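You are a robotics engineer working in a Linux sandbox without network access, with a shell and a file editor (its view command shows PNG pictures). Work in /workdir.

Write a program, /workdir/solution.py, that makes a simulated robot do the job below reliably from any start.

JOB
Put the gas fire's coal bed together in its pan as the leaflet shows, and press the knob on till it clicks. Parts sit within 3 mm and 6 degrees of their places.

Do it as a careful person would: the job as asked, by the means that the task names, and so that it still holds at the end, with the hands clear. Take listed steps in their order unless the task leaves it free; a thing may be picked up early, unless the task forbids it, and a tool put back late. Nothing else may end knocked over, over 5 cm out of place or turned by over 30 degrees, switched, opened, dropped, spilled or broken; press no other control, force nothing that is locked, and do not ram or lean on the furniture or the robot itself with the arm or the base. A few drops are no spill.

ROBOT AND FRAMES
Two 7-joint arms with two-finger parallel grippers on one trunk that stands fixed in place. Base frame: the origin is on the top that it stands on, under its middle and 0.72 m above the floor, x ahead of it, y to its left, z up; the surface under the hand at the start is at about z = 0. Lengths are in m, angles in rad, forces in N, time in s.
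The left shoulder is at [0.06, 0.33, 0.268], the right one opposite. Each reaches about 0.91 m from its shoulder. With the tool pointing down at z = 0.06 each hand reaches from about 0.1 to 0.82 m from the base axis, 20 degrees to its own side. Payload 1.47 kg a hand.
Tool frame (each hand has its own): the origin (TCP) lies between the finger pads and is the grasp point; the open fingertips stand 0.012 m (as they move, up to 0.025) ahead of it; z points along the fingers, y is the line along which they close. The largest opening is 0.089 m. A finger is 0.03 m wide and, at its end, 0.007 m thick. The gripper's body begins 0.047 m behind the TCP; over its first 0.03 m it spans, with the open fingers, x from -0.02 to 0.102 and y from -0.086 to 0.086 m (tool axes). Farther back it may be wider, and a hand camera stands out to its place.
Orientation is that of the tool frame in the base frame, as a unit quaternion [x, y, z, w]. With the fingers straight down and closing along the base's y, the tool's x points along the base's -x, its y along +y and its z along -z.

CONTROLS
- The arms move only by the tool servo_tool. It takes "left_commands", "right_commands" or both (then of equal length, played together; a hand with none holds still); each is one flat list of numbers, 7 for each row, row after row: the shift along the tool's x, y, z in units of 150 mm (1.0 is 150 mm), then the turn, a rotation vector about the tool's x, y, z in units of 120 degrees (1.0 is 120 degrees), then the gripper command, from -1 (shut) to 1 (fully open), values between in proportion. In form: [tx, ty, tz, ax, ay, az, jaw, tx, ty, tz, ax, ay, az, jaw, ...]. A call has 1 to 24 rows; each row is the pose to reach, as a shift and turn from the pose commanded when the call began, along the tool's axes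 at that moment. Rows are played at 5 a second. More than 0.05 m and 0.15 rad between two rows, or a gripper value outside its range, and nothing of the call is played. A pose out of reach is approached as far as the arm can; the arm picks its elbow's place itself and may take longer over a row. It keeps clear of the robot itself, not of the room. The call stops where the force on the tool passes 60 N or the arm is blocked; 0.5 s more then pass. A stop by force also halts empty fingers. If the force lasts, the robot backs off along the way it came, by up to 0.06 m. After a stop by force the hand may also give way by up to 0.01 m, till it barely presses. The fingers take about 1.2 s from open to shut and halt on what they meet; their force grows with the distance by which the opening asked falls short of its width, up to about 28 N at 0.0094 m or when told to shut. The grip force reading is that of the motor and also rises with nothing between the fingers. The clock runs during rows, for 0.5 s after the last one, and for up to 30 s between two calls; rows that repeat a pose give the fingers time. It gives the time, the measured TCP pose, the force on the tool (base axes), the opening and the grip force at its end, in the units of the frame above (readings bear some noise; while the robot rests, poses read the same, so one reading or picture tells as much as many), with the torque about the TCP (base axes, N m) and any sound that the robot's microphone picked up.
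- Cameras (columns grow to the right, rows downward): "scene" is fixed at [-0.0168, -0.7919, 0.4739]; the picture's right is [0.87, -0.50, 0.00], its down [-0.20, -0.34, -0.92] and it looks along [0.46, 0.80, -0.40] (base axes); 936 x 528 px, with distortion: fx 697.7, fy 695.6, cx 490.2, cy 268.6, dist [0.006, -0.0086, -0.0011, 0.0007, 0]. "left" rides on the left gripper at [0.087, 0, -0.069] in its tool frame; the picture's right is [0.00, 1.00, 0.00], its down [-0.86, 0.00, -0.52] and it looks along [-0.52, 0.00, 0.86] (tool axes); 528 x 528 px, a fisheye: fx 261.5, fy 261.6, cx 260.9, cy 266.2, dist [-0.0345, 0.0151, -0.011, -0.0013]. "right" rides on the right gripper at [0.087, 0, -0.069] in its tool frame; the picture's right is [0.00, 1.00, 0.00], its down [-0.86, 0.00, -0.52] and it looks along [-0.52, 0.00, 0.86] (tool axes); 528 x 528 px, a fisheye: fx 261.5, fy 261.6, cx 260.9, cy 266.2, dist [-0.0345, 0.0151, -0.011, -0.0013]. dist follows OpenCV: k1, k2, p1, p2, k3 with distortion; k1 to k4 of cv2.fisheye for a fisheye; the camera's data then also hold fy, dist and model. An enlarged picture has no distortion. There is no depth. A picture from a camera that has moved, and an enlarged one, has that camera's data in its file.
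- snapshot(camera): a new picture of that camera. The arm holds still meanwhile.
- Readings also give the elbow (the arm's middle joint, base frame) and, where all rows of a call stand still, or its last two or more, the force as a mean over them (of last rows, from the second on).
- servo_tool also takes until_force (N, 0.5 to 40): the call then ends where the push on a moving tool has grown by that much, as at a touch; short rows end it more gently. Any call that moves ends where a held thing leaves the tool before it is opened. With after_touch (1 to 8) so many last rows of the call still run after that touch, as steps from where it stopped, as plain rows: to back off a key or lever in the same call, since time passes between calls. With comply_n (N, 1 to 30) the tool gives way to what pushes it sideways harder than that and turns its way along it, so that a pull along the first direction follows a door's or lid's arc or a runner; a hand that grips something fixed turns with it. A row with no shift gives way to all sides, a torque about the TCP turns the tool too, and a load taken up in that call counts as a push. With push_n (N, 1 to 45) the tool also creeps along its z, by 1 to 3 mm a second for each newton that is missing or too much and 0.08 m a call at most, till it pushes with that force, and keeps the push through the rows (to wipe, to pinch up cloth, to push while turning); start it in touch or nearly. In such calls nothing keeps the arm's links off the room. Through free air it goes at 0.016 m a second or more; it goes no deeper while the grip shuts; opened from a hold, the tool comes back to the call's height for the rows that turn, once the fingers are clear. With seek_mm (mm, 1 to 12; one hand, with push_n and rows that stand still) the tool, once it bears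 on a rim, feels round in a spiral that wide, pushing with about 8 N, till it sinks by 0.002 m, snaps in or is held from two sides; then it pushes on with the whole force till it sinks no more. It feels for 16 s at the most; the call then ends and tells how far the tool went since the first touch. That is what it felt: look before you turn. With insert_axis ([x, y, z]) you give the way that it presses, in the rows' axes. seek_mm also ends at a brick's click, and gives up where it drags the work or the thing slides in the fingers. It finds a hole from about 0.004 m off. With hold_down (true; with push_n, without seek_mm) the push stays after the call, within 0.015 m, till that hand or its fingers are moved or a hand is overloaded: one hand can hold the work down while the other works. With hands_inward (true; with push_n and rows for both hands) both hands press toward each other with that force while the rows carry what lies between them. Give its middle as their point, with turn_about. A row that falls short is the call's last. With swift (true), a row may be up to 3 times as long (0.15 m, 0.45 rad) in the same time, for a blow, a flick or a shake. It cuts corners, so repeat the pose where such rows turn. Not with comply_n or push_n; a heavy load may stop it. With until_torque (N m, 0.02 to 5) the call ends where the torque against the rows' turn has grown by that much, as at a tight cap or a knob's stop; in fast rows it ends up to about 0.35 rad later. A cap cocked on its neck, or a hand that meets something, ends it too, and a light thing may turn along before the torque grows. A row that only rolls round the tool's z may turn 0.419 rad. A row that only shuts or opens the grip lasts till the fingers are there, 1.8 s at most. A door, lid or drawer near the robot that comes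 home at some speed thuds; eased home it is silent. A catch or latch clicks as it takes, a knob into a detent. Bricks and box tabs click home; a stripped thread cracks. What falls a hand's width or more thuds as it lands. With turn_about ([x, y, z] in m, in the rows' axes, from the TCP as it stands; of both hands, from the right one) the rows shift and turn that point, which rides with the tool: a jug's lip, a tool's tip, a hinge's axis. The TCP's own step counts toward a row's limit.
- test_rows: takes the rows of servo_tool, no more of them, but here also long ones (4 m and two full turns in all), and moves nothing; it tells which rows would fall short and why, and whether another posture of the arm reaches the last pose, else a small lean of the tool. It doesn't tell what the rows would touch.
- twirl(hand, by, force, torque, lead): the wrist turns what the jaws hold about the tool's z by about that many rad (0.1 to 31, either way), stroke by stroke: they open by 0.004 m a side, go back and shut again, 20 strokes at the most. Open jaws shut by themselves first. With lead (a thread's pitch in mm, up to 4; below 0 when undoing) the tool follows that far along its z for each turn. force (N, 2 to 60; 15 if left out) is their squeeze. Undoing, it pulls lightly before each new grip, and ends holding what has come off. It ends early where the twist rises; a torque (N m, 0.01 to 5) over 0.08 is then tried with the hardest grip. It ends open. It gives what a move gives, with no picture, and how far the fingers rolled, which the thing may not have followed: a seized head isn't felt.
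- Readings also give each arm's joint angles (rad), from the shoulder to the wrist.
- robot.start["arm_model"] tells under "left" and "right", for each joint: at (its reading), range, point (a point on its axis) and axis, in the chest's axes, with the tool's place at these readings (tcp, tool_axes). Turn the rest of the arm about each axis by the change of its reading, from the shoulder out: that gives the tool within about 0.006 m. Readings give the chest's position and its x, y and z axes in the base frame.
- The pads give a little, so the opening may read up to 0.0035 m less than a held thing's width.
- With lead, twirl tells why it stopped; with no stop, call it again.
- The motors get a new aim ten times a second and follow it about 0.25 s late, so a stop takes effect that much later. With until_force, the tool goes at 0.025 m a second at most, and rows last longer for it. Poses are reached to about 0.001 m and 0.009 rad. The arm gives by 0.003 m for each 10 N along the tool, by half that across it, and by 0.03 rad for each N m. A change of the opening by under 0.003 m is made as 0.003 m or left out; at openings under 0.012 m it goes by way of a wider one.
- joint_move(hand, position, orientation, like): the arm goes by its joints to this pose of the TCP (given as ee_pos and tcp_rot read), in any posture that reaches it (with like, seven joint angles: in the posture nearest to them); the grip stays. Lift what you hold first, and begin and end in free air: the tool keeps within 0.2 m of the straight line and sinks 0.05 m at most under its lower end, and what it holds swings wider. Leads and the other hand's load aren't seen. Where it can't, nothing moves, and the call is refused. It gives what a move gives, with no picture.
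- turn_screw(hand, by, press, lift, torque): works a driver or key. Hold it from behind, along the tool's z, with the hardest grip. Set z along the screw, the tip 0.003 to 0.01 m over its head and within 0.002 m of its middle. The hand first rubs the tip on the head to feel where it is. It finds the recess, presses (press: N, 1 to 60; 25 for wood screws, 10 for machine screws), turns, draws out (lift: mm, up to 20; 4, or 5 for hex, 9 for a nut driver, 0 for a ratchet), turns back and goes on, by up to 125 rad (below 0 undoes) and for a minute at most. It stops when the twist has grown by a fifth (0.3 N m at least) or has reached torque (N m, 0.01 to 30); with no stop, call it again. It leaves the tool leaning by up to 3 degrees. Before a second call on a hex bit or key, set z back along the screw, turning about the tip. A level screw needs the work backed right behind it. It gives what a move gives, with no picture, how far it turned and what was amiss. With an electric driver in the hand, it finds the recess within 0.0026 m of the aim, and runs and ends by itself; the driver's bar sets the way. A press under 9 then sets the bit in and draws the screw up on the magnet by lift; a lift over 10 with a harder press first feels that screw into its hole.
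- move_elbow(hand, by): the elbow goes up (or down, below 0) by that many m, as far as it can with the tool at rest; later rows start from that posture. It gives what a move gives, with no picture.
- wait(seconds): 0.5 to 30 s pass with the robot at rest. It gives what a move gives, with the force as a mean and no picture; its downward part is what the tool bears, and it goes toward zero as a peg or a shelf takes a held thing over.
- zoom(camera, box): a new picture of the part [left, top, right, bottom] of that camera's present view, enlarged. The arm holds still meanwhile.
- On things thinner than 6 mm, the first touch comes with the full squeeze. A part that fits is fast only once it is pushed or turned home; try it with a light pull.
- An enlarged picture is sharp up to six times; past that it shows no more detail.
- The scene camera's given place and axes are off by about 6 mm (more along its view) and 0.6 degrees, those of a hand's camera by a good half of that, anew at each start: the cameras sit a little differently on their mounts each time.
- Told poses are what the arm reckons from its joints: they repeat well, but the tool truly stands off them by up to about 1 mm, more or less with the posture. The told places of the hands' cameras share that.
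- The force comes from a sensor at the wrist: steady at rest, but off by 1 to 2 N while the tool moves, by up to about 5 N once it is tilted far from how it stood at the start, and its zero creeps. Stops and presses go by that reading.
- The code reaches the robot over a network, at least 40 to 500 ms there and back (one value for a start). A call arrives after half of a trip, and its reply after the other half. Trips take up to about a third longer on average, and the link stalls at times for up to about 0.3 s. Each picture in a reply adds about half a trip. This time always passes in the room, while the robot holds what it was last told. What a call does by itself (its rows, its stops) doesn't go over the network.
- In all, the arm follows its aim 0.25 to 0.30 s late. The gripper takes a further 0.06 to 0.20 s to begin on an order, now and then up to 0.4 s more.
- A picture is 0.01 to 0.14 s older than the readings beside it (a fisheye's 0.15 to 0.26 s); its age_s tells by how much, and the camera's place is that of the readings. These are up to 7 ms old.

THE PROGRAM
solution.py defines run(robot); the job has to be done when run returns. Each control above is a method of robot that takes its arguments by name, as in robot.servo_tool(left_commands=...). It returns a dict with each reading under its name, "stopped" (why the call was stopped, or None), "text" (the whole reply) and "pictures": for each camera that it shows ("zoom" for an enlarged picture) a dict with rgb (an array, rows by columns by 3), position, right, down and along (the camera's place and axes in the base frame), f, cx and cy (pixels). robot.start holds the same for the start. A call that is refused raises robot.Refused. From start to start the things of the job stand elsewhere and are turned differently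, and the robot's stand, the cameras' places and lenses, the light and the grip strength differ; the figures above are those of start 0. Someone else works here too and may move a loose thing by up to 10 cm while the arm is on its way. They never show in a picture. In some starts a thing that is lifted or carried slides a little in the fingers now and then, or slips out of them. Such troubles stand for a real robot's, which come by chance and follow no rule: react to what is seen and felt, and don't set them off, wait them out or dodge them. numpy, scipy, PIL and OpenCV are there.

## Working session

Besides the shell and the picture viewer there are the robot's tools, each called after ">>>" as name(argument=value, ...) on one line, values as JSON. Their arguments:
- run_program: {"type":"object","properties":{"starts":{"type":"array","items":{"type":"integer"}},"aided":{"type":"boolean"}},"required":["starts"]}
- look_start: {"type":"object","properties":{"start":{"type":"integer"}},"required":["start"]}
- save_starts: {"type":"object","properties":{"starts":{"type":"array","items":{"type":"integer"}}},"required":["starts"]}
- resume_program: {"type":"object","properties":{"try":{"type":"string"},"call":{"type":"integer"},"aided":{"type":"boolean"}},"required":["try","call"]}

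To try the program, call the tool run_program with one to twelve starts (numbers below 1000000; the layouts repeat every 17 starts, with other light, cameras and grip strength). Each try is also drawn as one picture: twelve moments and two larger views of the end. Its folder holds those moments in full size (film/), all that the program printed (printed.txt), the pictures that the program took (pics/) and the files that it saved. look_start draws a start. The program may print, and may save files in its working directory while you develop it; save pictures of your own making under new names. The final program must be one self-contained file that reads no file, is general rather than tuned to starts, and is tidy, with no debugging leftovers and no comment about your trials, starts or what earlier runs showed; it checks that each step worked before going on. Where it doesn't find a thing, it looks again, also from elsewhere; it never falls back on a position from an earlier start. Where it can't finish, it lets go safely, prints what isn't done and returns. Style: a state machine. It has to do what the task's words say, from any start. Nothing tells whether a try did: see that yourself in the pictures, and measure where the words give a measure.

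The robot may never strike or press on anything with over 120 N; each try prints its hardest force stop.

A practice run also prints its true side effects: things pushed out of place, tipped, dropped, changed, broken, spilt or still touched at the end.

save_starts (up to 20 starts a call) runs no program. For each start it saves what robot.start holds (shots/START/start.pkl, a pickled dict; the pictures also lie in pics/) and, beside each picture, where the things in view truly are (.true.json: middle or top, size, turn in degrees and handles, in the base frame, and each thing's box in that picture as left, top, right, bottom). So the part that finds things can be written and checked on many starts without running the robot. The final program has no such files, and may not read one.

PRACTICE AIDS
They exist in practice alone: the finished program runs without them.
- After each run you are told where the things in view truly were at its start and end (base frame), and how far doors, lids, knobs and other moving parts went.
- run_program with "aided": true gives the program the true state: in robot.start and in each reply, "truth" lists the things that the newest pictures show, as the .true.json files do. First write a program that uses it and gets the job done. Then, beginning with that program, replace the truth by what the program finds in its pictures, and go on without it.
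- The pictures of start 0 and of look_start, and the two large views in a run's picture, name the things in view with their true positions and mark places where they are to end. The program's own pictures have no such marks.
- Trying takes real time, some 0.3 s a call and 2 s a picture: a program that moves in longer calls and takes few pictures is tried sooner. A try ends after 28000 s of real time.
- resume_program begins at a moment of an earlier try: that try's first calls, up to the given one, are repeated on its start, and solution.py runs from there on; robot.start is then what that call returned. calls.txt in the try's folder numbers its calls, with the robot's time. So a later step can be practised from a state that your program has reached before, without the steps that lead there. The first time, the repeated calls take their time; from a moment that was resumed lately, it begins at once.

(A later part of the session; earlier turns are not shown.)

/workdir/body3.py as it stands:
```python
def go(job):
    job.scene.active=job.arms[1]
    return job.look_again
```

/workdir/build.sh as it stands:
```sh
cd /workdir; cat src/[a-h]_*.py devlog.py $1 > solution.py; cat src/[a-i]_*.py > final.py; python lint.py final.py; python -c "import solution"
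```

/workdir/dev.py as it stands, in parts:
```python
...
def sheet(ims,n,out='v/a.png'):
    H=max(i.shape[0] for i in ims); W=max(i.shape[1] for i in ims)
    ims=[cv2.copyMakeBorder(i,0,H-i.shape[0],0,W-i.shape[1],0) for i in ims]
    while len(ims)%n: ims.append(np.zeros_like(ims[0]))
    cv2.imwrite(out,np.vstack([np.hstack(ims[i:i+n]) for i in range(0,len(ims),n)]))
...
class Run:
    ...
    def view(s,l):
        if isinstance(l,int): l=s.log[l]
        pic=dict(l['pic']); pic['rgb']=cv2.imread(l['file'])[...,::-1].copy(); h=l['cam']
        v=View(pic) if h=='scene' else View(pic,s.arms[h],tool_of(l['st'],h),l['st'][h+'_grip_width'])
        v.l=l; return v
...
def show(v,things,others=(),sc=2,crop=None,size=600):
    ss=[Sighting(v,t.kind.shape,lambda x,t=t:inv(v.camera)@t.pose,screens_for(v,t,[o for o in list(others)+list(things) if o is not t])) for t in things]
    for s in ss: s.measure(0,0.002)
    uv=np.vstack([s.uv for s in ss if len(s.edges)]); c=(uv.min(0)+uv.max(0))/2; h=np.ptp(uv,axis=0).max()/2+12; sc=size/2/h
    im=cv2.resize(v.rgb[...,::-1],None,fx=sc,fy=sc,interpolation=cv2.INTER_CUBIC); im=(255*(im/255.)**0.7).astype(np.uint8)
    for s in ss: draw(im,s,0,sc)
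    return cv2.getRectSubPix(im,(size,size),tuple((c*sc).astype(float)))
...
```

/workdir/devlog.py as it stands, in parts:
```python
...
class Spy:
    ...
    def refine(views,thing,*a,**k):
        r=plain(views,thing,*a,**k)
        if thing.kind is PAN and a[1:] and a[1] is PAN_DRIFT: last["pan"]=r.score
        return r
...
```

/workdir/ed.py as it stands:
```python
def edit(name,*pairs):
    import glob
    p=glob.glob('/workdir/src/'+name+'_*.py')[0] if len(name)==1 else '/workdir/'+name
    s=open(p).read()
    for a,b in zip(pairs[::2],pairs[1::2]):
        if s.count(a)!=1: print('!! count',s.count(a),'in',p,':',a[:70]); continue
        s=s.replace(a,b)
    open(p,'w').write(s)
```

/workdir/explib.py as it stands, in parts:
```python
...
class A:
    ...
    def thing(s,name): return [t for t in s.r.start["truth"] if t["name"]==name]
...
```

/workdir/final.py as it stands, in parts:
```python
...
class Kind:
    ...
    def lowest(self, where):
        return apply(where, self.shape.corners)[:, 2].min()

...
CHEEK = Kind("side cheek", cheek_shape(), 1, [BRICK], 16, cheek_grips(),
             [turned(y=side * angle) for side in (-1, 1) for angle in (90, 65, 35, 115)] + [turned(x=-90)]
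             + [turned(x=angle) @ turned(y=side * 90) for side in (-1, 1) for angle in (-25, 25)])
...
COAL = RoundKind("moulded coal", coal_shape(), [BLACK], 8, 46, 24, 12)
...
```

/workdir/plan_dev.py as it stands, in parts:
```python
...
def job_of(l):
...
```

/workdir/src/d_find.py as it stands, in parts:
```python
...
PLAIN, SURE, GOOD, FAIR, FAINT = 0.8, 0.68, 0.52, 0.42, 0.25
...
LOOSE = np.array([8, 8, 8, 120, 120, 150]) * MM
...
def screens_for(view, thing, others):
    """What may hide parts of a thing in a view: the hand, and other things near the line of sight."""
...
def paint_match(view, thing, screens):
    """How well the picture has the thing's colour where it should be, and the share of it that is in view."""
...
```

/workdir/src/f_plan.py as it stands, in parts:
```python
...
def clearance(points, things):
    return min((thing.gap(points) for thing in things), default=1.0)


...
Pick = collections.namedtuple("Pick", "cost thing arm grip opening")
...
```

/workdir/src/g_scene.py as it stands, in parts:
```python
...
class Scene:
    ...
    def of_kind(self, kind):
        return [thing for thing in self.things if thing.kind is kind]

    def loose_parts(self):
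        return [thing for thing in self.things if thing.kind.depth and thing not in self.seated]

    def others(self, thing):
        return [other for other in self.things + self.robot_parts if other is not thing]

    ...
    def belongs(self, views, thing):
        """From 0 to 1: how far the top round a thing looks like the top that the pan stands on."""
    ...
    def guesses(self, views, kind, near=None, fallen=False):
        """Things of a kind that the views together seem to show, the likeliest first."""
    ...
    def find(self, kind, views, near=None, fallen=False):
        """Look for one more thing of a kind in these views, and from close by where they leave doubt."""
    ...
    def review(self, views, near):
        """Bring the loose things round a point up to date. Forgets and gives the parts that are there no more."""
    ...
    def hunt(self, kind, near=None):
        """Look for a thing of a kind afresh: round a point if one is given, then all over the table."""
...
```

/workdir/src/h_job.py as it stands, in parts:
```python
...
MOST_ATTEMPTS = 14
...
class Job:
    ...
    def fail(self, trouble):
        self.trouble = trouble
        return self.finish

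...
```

View /workdir/v/a.png

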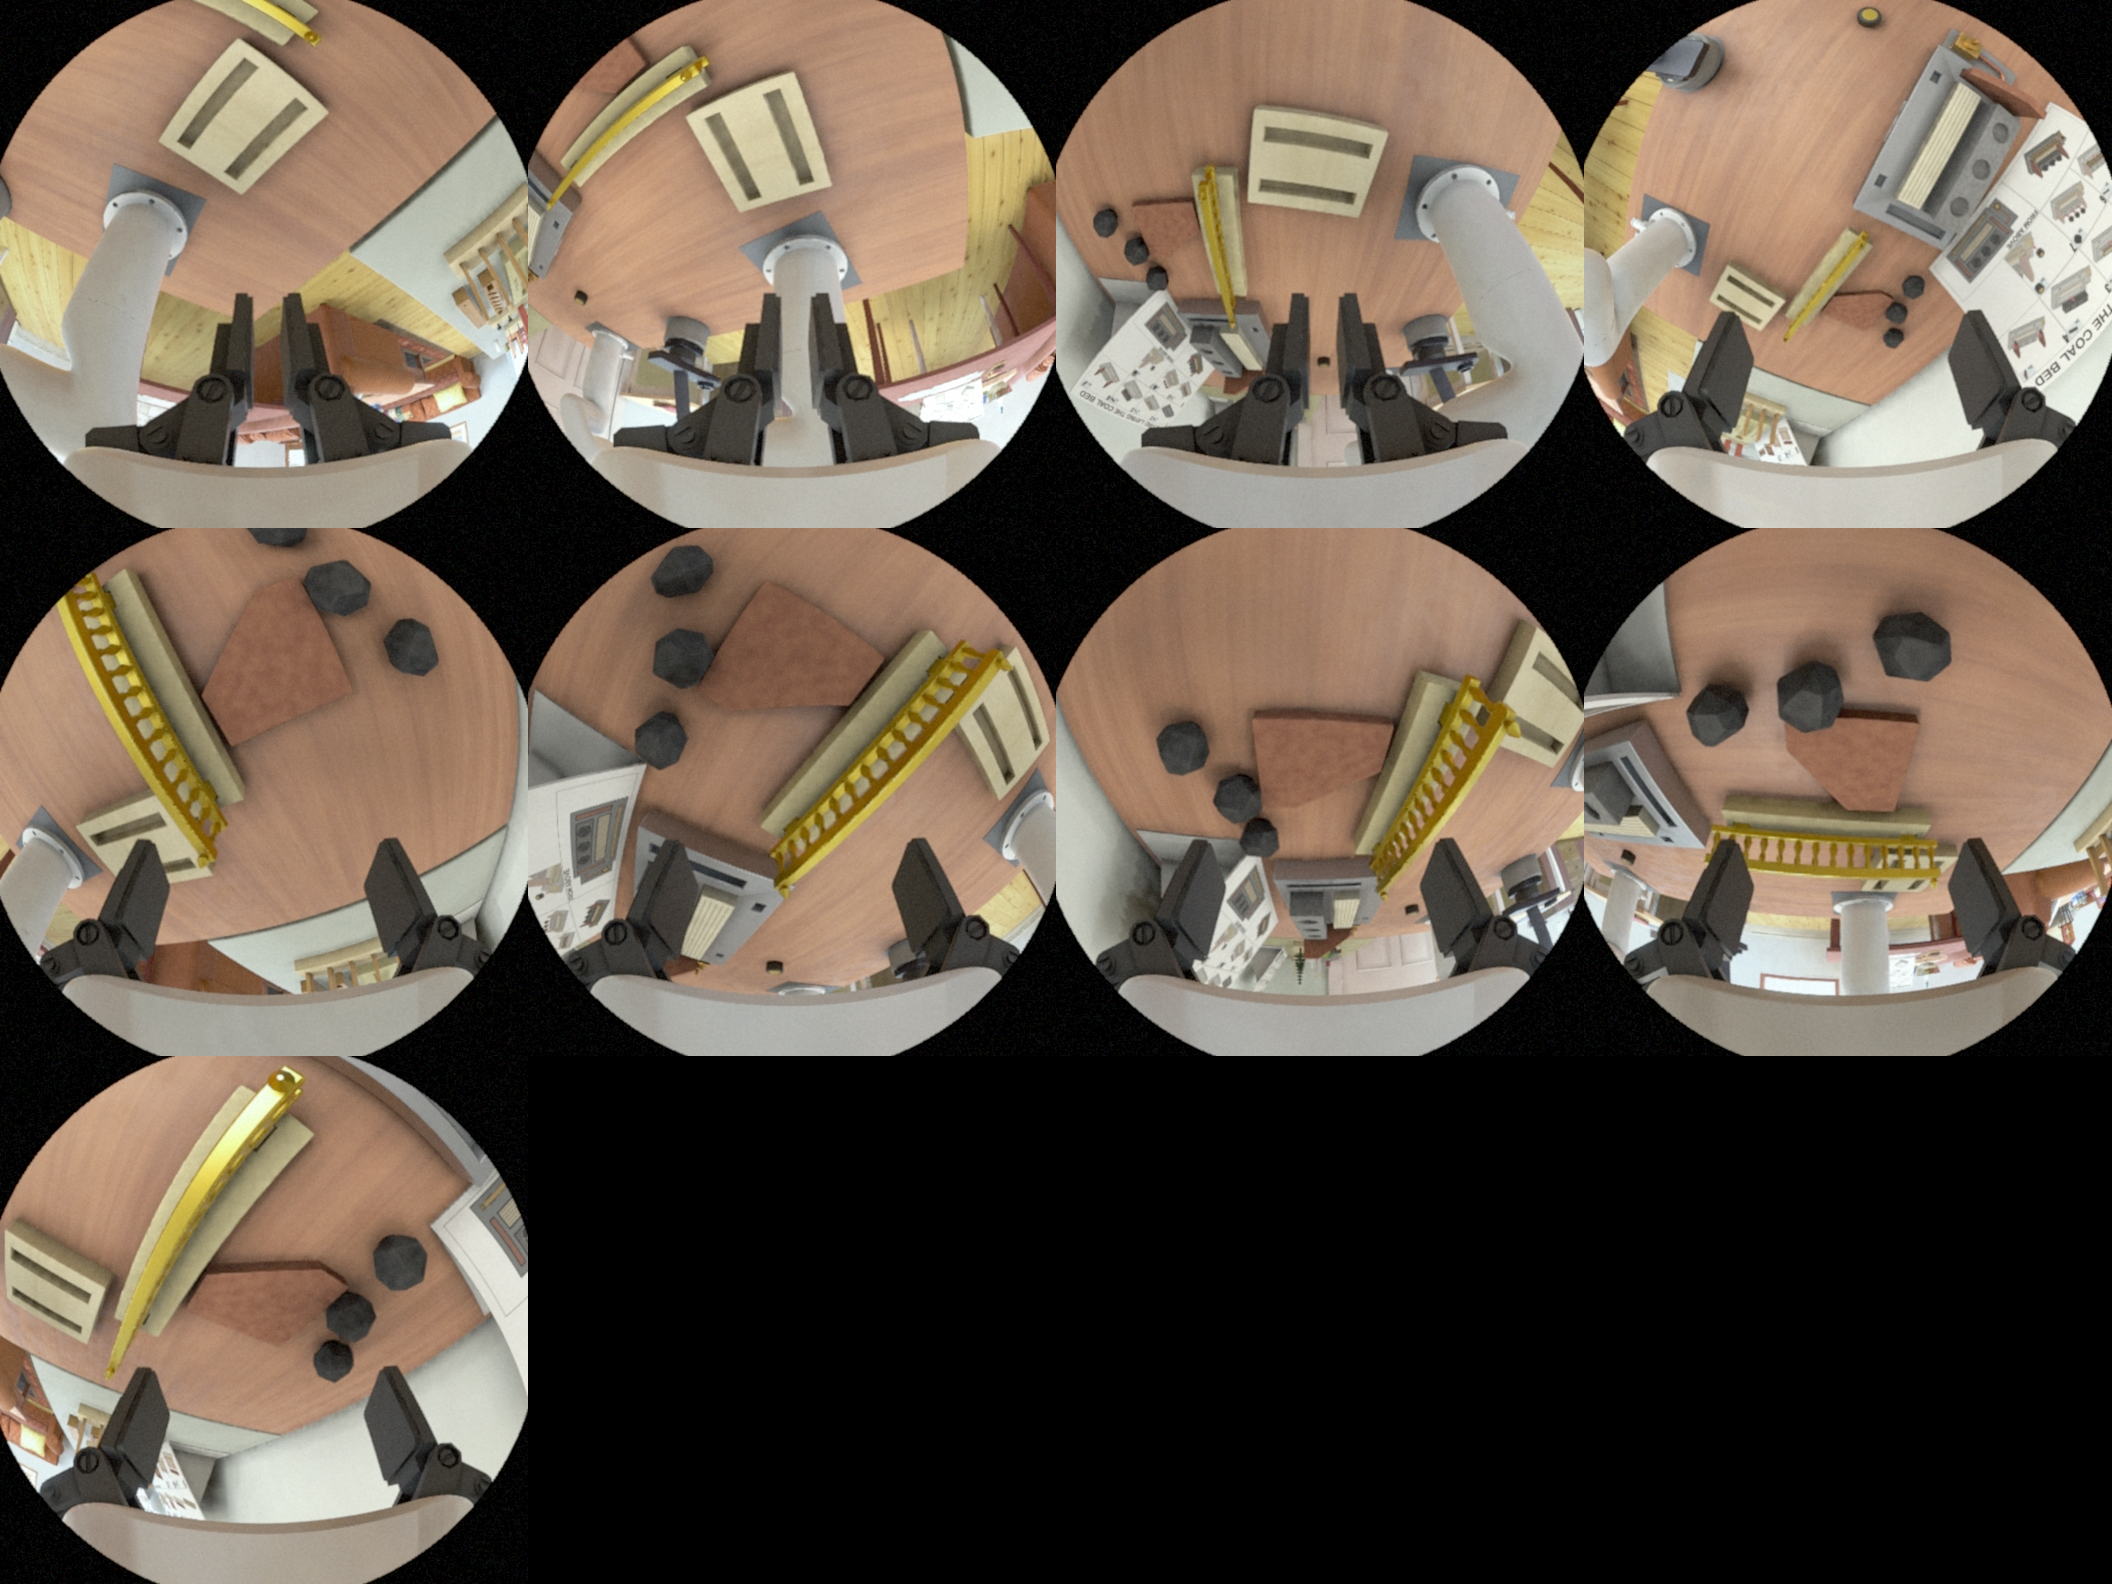

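```bash
cd /workdir && cat src/c_view.py; cat > t43.py <<'E'
from plan_dev import *
R=Run('035_start150')
ls=[l for l in R.log if 110<l['n']<=130]
job,sc,cur=job_of(ls[-1])
for h in R.arms: R.arms[h].mount=ls[-1]['mounts'][h]
vs=[R.view(l) for l in ls]
g=sc.guesses(vs[:2],CHEEK,np.array([.457,-.293,0]),True)
print([(t.score,t.middle) for t in g])
coal=min(sc.of_kind(COAL),key=lambda c:np.linalg.norm(c.middle-[.469,-.266,.02])); 
sc.things.remove(coal)
g=sc.guesses(vs[:2],CHEEK,np.array([.457,-.293,0]),True)
print([(t.score,t.middle) for t in g])
t=g[0]
for o in (sc.others(None),sc.others(None)+[coal]):
    print([round(refine([v],t,o,LOOSE*.1,(1.5,),0).score,2) for v in vs],[np.round(paint_match(v,t,screens_for(v,t,o)),2) for v in vs],sc.belongs(vs,t),refine(vs,t,o,LOOSE,(4,2,1.5),.6).score)
sheet([show(v,[t],sc.others(None),size=450) for v in vs],3)
E
python t43.py
```

```text
# ---------------------------------------------------------------- pictures

CHROMA_GAIN = 2.2
GRIPPER_PATCH = np.s_[460:500, 200:320]


class View:
    """One picture with its camera. `told` is the camera's pose as the robot reports it."""

    def __init__(self, picture, arm, tool, opening):
        self.arm, self.tool, self.opening = arm, tool, opening
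        self.rgb = picture["rgb"]
        self.height, self.width = self.rgb.shape[:2]
        axes = np.array([picture["right"], picture["down"], picture["along"]], float).T
        self.told = pose(picture["position"], Rotation.from_matrix(axes).as_rotvec())
        self.f = np.array([picture["f"], picture.get("fy", picture["f"])], float)
        self.centre = np.array([picture["cx"], picture["cy"]], float)
        self.model, self.dist = picture.get("model"), picture.get("dist")
        log = np.log(cv2.GaussianBlur(self.rgb.astype(np.float32), (0, 0), 0.8) + 16.0)
        r, g, b = cv2.split(log)
        chroma = [cv2.GaussianBlur(c, (0, 0), 0.8) * CHROMA_GAIN for c in ((r - b) / 2.45, (2 * g - r - b) / 4.24)]
        self.colour = cv2.merge([(r + g + b) / 3] + chroma)
        if self.model == "fisheye":
            arm.grey = np.median(self.colour[GRIPPER_PATCH].reshape(-1, 3), axis=0)
        self.colour -= arm.grey

    @property
    def camera(self):
        return self.told @ self.arm.mount

    def project(self, P):
        """Pixels of points given in the camera's frame."""
        x, y, z = P[..., 0], P[..., 1], P[..., 2]
        k = self.dist
        if self.model == "fisheye":
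            r = np.hypot(x, y) + 1e-12
            angle = np.arctan2(r, z)
            s = np.minimum(angle, 1.3) ** 2
            scale = angle * (1 + s * (k[0] + s * (k[1] + s * (k[2] + s * k[3])))) / r
            u, v = x * scale, y * scale
        else:
            z = np.maximum(z, 1e-3)
            u, v = x / z, y / z
            if self.model == "radial":
                s = np.minimum(u * u + v * v, 2.0)
                scale = 1 + s * (k[0] + s * (k[1] + s * k[4]))
                u, v = (u * scale + 2 * k[2] * u * v + k[3] * (s + 2 * u * u),
                        v * scale + k[2] * (s + 2 * v * v) + 2 * k[3] * u * v)
        return np.stack([u, v], axis=-1) * self.f + self.centre

    def shows(self, uv, margin=3.0):
        ok = ((uv > margin) & (uv < np.array([self.width, self.height]) - 1 - margin)).all(axis=-1)
        if self.model == "fisheye":
            ok &= np.linalg.norm(uv - self.centre, axis=-1) < 266 - margin
        return ok

    def sample(self, uv, image=None):
        uv = uv.astype(np.float32)
        image = self.colour if image is None else image
        return cv2.remap(image, uv[..., 0], uv[..., 1], cv2.INTER_LINEAR, borderMode=cv2.BORDER_REPLICATE)


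def visible_edges(view, shape, relative, screens=()):
    """Edge rows of a shape that the view shows, and whether each is part of the outline.

    `relative` takes the shape's frame to the camera's; screens are (shape, relative) of things in the way."""
    eye = inv(relative)[:3, 3]
    e = shape.edges
    sight = unit(eye - e[:, :3])
    a, b = (e[:, 6:9] * sight).sum(1), (e[:, 9:12] * sight).sum(1)
    outline = (a > 0) != (b > 0)
    keep = outline | ((a > 0.04) & (b > 0.04) & (e[:, 12] == 0))
    keep &= np.abs((e[:, 3:6] * sight).sum(1)) < 0.985
    seen = apply(relative, e[:, :3])
    keep &= (seen[:, 2] > 0.01) & view.shows(view.project(seen))
    index = np.flatnonzero(keep)
    index = index[~shape.hides(eye, e[index, :3] + 0.7 * MM * sight[index], -0.05 * MM)]
    for other, other_relative in screens:
        back = inv(other_relative)
        towards = apply(back @ relative, e[index, :3] + 2.5 * MM * sight[index])
        index = index[~other.hides(back[:3, 3], towards, 0.8 * MM)]
    return e[index], outline[index]


def edge_pixels(view, edges, relative):
    """Pixel, unit normal in the picture and pixels per metre of each edge point."""
    seen = apply(relative, edges[:, :3])
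    uv = view.project(seen)
    along = unit(view.project(seen + 0.2 * MM * edges[:, 3:6] @ relative[:3, :3].T) - uv)
    depth = np.linalg.norm(seen, axis=1) if view.model == "fisheye" else seen[:, 2]
    return uv, np.c_[-along[:, 1], along[:, 0]], view.f[0] / depth


def edge_peaks(view, uv, normal, reach, pitch, merge, count=3):
    """The strongest colour steps across each edge point: offsets in pixels and strengths.

    Each is read on five lines, as many pixels apart as `pitch` says, of which `merge` makes one."""
    half = int(np.clip(math.ceil(reach), 3, 60)) + 1
    steps = np.arange(-half, half + 1.0)
    along = np.c_[normal[:, 1], -normal[:, 0]] * pitch[:, None]
    line = uv[:, None] + steps[None, :, None] * normal[:, None]
    profile = merge([view.sample(line + i * along[:, None]) for i in range(-2, 3)], axis=0)
    strength = np.linalg.norm(profile[:, 2:] - profile[:, :-2], axis=2) / 2
    left, mid, right = strength[:, :-2], strength[:, 1:-1], strength[:, 2:]
    peak = np.where((mid > left) & (mid >= right), mid, 0.0)
    offset = steps[2:-2] + 0.5 * (left - right) / np.minimum(left - 2 * mid + right, -1e-6)
    best = np.argsort(-peak, axis=1)[:, :count]
    return np.take_along_axis(offset, best, 1), np.take_along_axis(peak, best, 1)


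class Sighting:
    """A shape in one view. `relative(x)` gives its pose in the camera's frame for the unknowns x."""

    def __init__(self, view, shape, relative, screens=(), weight=1.0):
        self.view, self.shape, self.relative, self.screens, self.weight = view, shape, relative, screens, weight

    def measure(self, x, reach):
        relative = self.relative(x)
        self.edges, self.outline = visible_edges(self.view, self.shape, relative, self.screens)
        if len(self.edges):
            self.uv, self.normal, self.scale = edge_pixels(self.view, self.edges, relative)
            reach, pitch = reach * self.scale.max() + 2, np.maximum(1.5, 0.5 * self.shape.spacing * self.scale)
            merge = np.max if self.shape.pitted else np.mean
            self.offsets, self.strength = edge_peaks(self.view, self.uv, self.normal, reach, pitch, merge)

    def moved(self, x):
        """How far each edge point has gone across its edge since it was measured, in pixels."""
        uv = self.view.project(apply(self.relative(x), self.edges[:, :3]))
        return ((uv - self.uv) * self.normal).sum(1)

    def match(self, x, slack):
        """Gap (m) to the best colour step for each edge point, and the trust in it."""
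        gaps = (self.offsets - self.moved(x)[:, None]) / self.scale[:, None]
        slack = np.hypot(slack, 0.7 / self.scale)[:, None]
        clear = self.strength ** 2 / (self.strength ** 2 + 0.018 ** 2)
        trust = clear * np.exp(-0.5 * (gaps / slack) ** 2)
        best = np.argmax(trust * np.sqrt(self.strength), axis=1)[:, None]
        return np.take_along_axis(gaps, best, 1)[:, 0], np.take_along_axis(trust, best, 1)[:, 0]

    def support(self, x):
        """The share of the edges that the picture bears out; the outline and its worst direction count most."""
        trust = self.match(x, 0.6 * MM)[1] * (1.15 if self.shape.shiny else 1.0)
        weight = self.edges[:, 13] * np.where(self.outline, 1.0, 0.4)
        angles = np.arange(12) * math.pi / 12
        facing = (self.normal @ [np.cos(angles), np.sin(angles)]) ** 6 * weight[:, None]
        overall = trust @ weight / weight.sum()
        return math.sqrt(overall * ((trust @ facing + overall) / (facing.sum(axis=0) + 1)).min())


class Fit:
    """Least squares over edge matches, from coarse to fine. The unknowns start at 0 with the given spreads."""

    def __init__(self, sightings, spread, reaches=(6, 3, 1.5), start=None):
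        spread = np.asarray(spread, float)
        self.x = np.zeros(len(spread)) if start is None else np.array(start, float)
        self.spread = spread
        for reach in np.array(reaches) * MM:
            for s in sightings:
                s.measure(self.x, reach)
            seen = [s for s in sightings if len(s.edges)]
            slopes = [self.slope(s) for s in seen]
            for slack in (0.6 * reach, 0.45 * reach, 0.3 * reach, 0.3 * reach):
                self.step(seen, slopes, slack)
        self.score = sum(s.support(self.x) * s.edges[:, 13].sum() for s in seen)
        self.score /= sum(s.edges[:, 13].sum() for s in seen) + 1e-9

    def slope(self, s):
        base = s.moved(self.x)
        return np.stack([s.moved(self.x + 1e-5 * d) - base for d in np.eye(len(self.x))], 1) / 1e-5 / s.scale[:, None]

    def step(self, seen, slopes, slack):
        H, g = np.diag(self.spread ** -2.0), -self.x / self.spread ** 2
        for s, J in zip(seen, slopes):
            gap, trust = s.match(self.x, slack)
            w = s.weight * trust * s.edges[:, 13] / ((0.8 * MM) ** 2 + (1.5 / s.scale) ** 2)
            H = H + J.T @ (J * w[:, None])
            g = g + J.T @ (w * gap)
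        self.x = self.x + np.linalg.solve(H, g)
        self.spread_left = np.sqrt(np.diag(np.linalg.inv(H)))
[(np.float64(0.41249915015245414), array([ 0.436, -0.22 ,  0.071])), (np.float64(0.37432557262758015), array([ 0.468, -0.272,  0.094])), (np.float64(0.32430177845419506), array([ 0.443, -0.269,  0.119])), (np.float64(0.26212077951163065), array([ 0.26 , -0.35 ,  0.055]))]
[(np.float64(0.7317429359020092), array([ 0.457, -0.292,  0.004])), (np.float64(0.7304358117165971), array([ 0.457, -0.293,  0.004])), (np.float64(0.7290270271775611), array([ 0.457, -0.293,  0.004])), (np.float64(0.5532194712337555), array([ 0.455, -0.295,  0.011])), (np.float64(0.42538185346706225), array([ 0.46 , -0.289,  0.01 ])), (np.float64(0.41249915015245414), array([ 0.436, -0.22 ,  0.071])), (np.float64(0.4005203799758463), array([ 0.459, -0.289,  0.016])), (np.float64(0.37432557262758015), array([ 0.468, -0.272,  0.094])), (np.float64(0.32430177845419506), array([ 0.443, -0.269,  0.119])), (np.float64(0.26212077951163065), array([ 0.26 , -0.35 ,  0.055]))]
[np.float64(0.76), np.float64(0.76), np.float64(0.75), np.float64(0.59), np.float64(0.67)] [array([0.99, 1.  ]), array([1., 1.]), array([0.99, 1.  ]), array([0.88, 1.  ]), array([0.98, 1.  ])] 1.0 0.6412316120848798
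[np.float64(0.79), np.float64(0.79), np.float64(0.75), np.float64(0.57), np.float64(0.68)] [array([0.99, 0.88]), array([1.  , 0.88]), array([0.99, 0.88]), array([0.88, 0.91]), array([0.97, 0.69])] 1.0 0.6390029958046934
```

```bash
cd /workdir && python - <<'E'
from ed import edit
edit('g','''np.linalg.norm((thing.middle - near)[:2]) < 0.22 + thing.kind.radius:''','''np.linalg.norm((thing.middle - near)[:2]) < 0.3 + thing.kind.radius:''',
'''                elif thing.kind.depth:
                    gone.append(thing)''','''                elif thing.kind.depth and seen.score < FAIR:
                    gone.append(thing)''')
E
python mkresume.py 027_start150 329 body3.py
```

```text
(no output)
```

>>> resume_program(try="027_start150", call=329, aided=true)

```text
start 150: the program ran to its end; ended at 2244 s after 742 calls; force stops 0; side effects: none; picture: runs/036_start150/film.png
truly, at the start (base frame, m): burner pan middle [0.426, 0.06, 0.028], turned -87.0 degrees; burner plaque middle [0.305, 0.298, 0.012], turned -10.0 degrees; coal support middle [0.278, 0.416, 0.024], turned -21.0 degrees; moulded coal middle [0.523, -0.199, 0.02], turned -96.0 degrees; moulded coal middle [0.469, -0.266, 0.02], turned -24.0 degrees; moulded coal middle [0.566, -0.329, 0.02], turned 48.0 degrees; side cheek middle [0.259, -0.352, 0.057], turned -101.0 degrees; side cheek middle [0.248, -0.411, 0.057], turned -101.0 degrees; brass fret middle [0.387, -0.271, 0.044], turned -95.0 degrees; valve knob middle [0.229, 0.164, 0.01], turned 153.0 degrees; fret stand middle [0.387, -0.271, 0.01], turned -95.0 degrees; gas fire leaflet middle [0.646, 0.042, 0.132], turned -94.0 degrees; cheek rack middle [0.253, -0.381, 0.01], turned -101.0 degrees
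truly, at the end (base frame, m): burner pan middle [0.426, 0.06, 0.028], turned -87.0 degrees; burner plaque middle [0.41, 0.029, 0.036], turned -87.0 degrees; coal support middle [0.47, 0.033, 0.048], turned -87.0 degrees; moulded coal middle [0.466, 0.096, 0.086], turned -84.0 degrees; moulded coal middle [0.473, -0.03, 0.086], turned -85.0 degrees; moulded coal middle [0.469, 0.033, 0.086], turned -84.0 degrees; side cheek middle [0.437, 0.153, 0.067], turned -87.0 degrees; side cheek middle [0.45, -0.09, 0.067], turned -87.0 degrees; brass fret middle [0.361, 0.027, 0.054], turned -87.0 degrees; valve knob middle [0.373, 0.206, 0.054], turned -167.0 degrees; cedar slat middle [0.274, -0.803, 0.076], turned -94.0 degrees; cedar slat middle [0.319, -0.807, 0.076], turned -94.0 degrees; verandah post middle [0.452, 0.658, 0.078], turned -94.0 degrees; cedar slat middle [0.364, -0.81, 0.076], turned -94.0 degrees; verandah post middle [0.457, 0.727, 0.078], turned -94.0 degrees; cheek rack middle [0.253, -0.381, 0.01], turned -101.0 degrees
The coal bed is laid and the knob has clicked on.
```

```bash
cd /workdir && grep -v test_rows runs/036_start150/dev.txt | head -60 | cut -c1-180
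```

```text
_restore call 0 t 678 cpu 0
look_again side cheek call 0 t 678 cpu 0
    guesses brass fret 3 [(0.51, [369, -266, 37], 0), (0.38, [372, -239, 46], 0), (0.33, [377, -205, 36], 0)]
    closer brass fret 0.59 at [ 368. -268.   43.] lean 0 err [-4.1  0.9 -1.4] tilt 0/9 dyaw 0 call 34
    guesses moulded coal 3 []
    guesses side cheek 3 [(0.48, [384, -348, 116], 51), (0.48, [415, -320, 63], 85), (0.36, [379, -249, 91], 7)]
    closer side cheek 0.20 at [ 385. -348.  113.] lean 45 err [-72.  -55.  106.6] tilt 45/90 dyaw 65 call 54
    closer side cheek 0.18 at [ 410. -335.   51.] lean 85 err [-46.5 -42.   45.4] tilt 85/90 dyaw -122 call 74
    closer side cheek 0.21 at [ 381. -246.   86.] lean 5 err [-75.8  47.3  79.9] tilt 5/90 dyaw -25 call 95
    guesses moulded coal 3 [(0.55, [514, -283, 34], 9), (0.37, [486, -380, 85], 4), (0.27, [397, -156, 82], 4)]
    closer moulded coal 0.42 at [ 525. -273.   33.] lean 89 err [-6.  -5.8 13.1] tilt 89/0 dyaw 47 call 116
    closer moulded coal 0.10 at [ 487. -375.   88.] lean 96 err [-78.7 -46.6  67.9] tilt 96/0 dyaw 114 call 137
    closer moulded coal 0.14 at [ 402. -148.   73.] lean 135 err [-121.1   50.7   53.2] tilt 135/0 dyaw 157 call 157
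    guesses side cheek 3 [(0.29, [456, -302, 13], 61), (0.52, [261, -831, 84], 7)]
    closer side cheek 0.30 at [ 454. -298.   18.] lean 65 err [-2.8 -4.7 11.9] tilt 65/90 dyaw 58 call 191
    closer side cheek 0.10 at [ 261. -834.   90.] lean 3 err [-195.9 -541.4   84.3] tilt 3/90 dyaw -40 call 212
    guesses side cheek 3 [(0.49, [531, -203, 63], 85), (0.48, [432, -150, 86], 83), (0.46, [433, -149, 85], 72)]
    closer side cheek 0.29 at [ 472. -186.   98.] lean 83 err [ 14.8 107.3  92. ] tilt 83/90 dyaw 137 call 247
    closer side cheek 0.29 at [ 434. -153.   81.] lean 83 err [-23.1 140.3  75.4] tilt 83/90 dyaw 105 call 275
    closer side cheek 0.26 at [ 444. -147.   85.] lean 72 err [-12.9 145.6  78.8] tilt 72/90 dyaw -81 call 295
    guesses side cheek 5 [(0.56, [469, -133, 94], 61), (0.54, [464, -150, 67], 64), (0.5, [488, -133, 76], 94)]
    closer side cheek 0.24 at [ 465. -136.  100.] lean 61 err [  8.  157.5  93.5] tilt 61/90 dyaw -76 call 336
    closer side cheek 0.24 at [ 465. -155.   82.] lean 64 err [  7.6 137.9  75.9] tilt 64/90 dyaw 70 call 356
    closer side cheek 0.25 at [ 483. -133.   76.] lean 94 err [ 26.2 160.   69.8] tilt 94/90 dyaw 62 call 376
      joint_move left 380 None
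    guesses side cheek 5 [(0.59, [457, -293, 5], 89), (0.58, [457, -293, 5], 89), (0.34, [457, -287, 20], 86)]
    closer side cheek 0.65 at [ 457. -293.    5.] lean 90 err [ 0.3  0.2 -1.1] tilt 90/90 dyaw -99 call 422
    HUNT side cheek side cheek 0.65 at [ 457. -293.    5.] lean 90 err [ 0.3  0.2 -1.1] tilt 90/90 dyaw -99
CHOSE side cheek right step None cost 0.0 lean 0 width 0.000 open 0.000
approach side cheek call 423 t 1670 cpu 950
    recheck True err [-0.5 -0.1 -1.1] tilt 90/90 dyaw -11
shove side cheek call 427 t 1681 cpu 950
locate side cheek call 431 t 1692 cpu 950
    closer side cheek 0.68 at [ 477. -349.    5.] lean 90 err [ 0.4  0.4 -1.1] tilt 90/90 dyaw -135 call 451
CHOSE side cheek right step 3 cost 0.7 lean 0 width 0.069 open 0.089
approach side cheek call 452 t 1726 cpu 953
    recheck True err [ 0.2 -0.1 -1.1] tilt 90/90 dyaw -22
grasp side cheek call 456 t 1736 cpu 953
    recheck True err [ 0.1  0.2 -1.1] tilt 90/90 dyaw 12
lift side cheek call 461 t 1746 cpu 953
    held 0.83 slid [-0.4 -0.6  0.9] [ 0.1 -1.1  0.4] err [-0.1  0.7 -1.2] tilt 90/90 dyaw 6
carry side cheek call 464 t 1750 cpu 954
    GOAL hand 37.0 yaw -2 tilt 45
hand_over side cheek call 466 t 1756 cpu 955
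    held 0.92 slid [-0.1 -1.5  0.9] [-0.5 -1.3  0.5] err [-0.1  2.4 -1. ] tilt 46/45 dyaw 0
    held 0.92 slid [-0.  -1.5  1. ] [-0.6 -1.4  0.5] err [-0.1  2.5 -1. ] tilt 46/45 dyaw 1
    recheck True err [-0.9 -0.5 -0.8] tilt 45/45 dyaw 0
    recheck True err [-0.9  0.  -0.9] tilt 45/45 dyaw -0
      joint_move right 486 None
    held 0.95 slid [-0.5 -0.2  0.5] [-0.   0.4 -0.1] err [-1.3 -1.1 -1.6] tilt 45/45 dyaw 0
carry side cheek call 488 t 1798 cpu 956
    GOAL seat 0.5 yaw 0 tilt 0
align side cheek call 490 t 1802 cpu 956
    held 0.93 slid [-0.6  0.   0.4] [-0.2  0.2  0. ] err [-2.   0.1 -1.4] tilt 0/0 dyaw 0
    pan True 0.75 err [-1.3  0.6 -2.1] tilt 0/0 dyaw 0
    held 0.90 slid [-1.1  0.   0.4] [-0.2  0.4 -0. ] err [-1.8 -0.5 -1.5] tilt 0/1 dyaw -0
    pan True 0.84 err [-1.4  0.8 -2. ] tilt 0/0 dyaw 0
insert side cheek call 496 t 1809 cpu 956
    -> release miss 0
check side cheek call 500 t 1818 cpu 957
```

```bash
cd /workdir && python - <<'E'
from ed import edit
edit('g','''        self.things, self.seated, self.ruled_out = [], [], []''','''        self.things, self.seated, self.strayed, self.ruled_out = [], [], [], []''',
'''    def partner(self, arm):''','''    def forget(self, part):
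        """Note that a part is not where it was."""
        self.things.remove(part)
        self.strayed.append(part)

    def partner(self, arm):''',
'''    def seeds(self, views, kind, near, fallen):''','''    def floats(self, thing):
        return min(thing.kind.lowest(thing.pose) - self.table, clearance(thing.surface, self.others(thing))) > 0.015

    def seeds(self, views, kind, near, fallen):''',
'''                thing.score *= self.belongs(showing, thing)
''','''                thing.score *= self.belongs(showing, thing) * (0.5 if fallen and self.floats(thing) else 1.0)
''',
'''        """Bring the loose things round a point up to date. Forgets and gives the parts that are there no more."""
''','''        """Bring the loose things round a point up to date, and forget the parts that are there no more."""
''',
'''        self.things = [thing for thing in self.things if thing not in gone]
        return gone
''','''        self.things = [thing for thing in self.things if thing not in gone]
        self.strayed += [part for part in gone if not self.find(part.kind, views, part.middle)]
        self.ruled_out = []
''',
'''            gone = self.review(views, near)
            gone = [part for part in gone if not self.find(part.kind, views, part.middle)]
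            self.ruled_out = []
            thing = self.find(kind, views, near, fallen)
            for part in gone:
                self.find(part.kind, views, part.middle, fallen=True)
            if thing:
                return thing
''','''            self.review(views, near)
            if thing := self.find(kind, views, near, fallen):
                return thing
''')
edit('h','''        if not self.inspected:
            return self.inspect
''','''        if scene.strayed:
            return self.seek
        if not self.inspected:
            return self.inspect
''',
'''        self.pick = Pick(0.0, next(part for part in scene.loose_parts() if part.kind is kind), scene.active, None, 0.0)
        return self.look_again
''','''        scene.forget(next(part for part in scene.loose_parts() if part.kind is kind))
        return self.seek
''',
'''        self.scene.things.remove(self.part)
        if not self.scene.hunt(self.part.kind, self.part.middle):
            return self.fail(f"the {self.part.kind.name} was not found again")
        return self.choose
''','''        self.scene.forget(self.part)
        return self.seek

    def seek(self):
        part = self.scene.strayed.pop(0)
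        self.attempts["seek"] += 1
        if self.attempts["seek"] > 2 * MOST_ATTEMPTS or not self.scene.hunt(part.kind, part.middle):
            return self.fail(f"the {part.kind.name} was not found again")
        return self.choose
''',
'''                    scene.things.remove(thing)
                    scene.hunt(thing.kind, thing.middle)
''','''                    scene.forget(thing)
''')
E
sh build.sh
```

```text
(no output)
```

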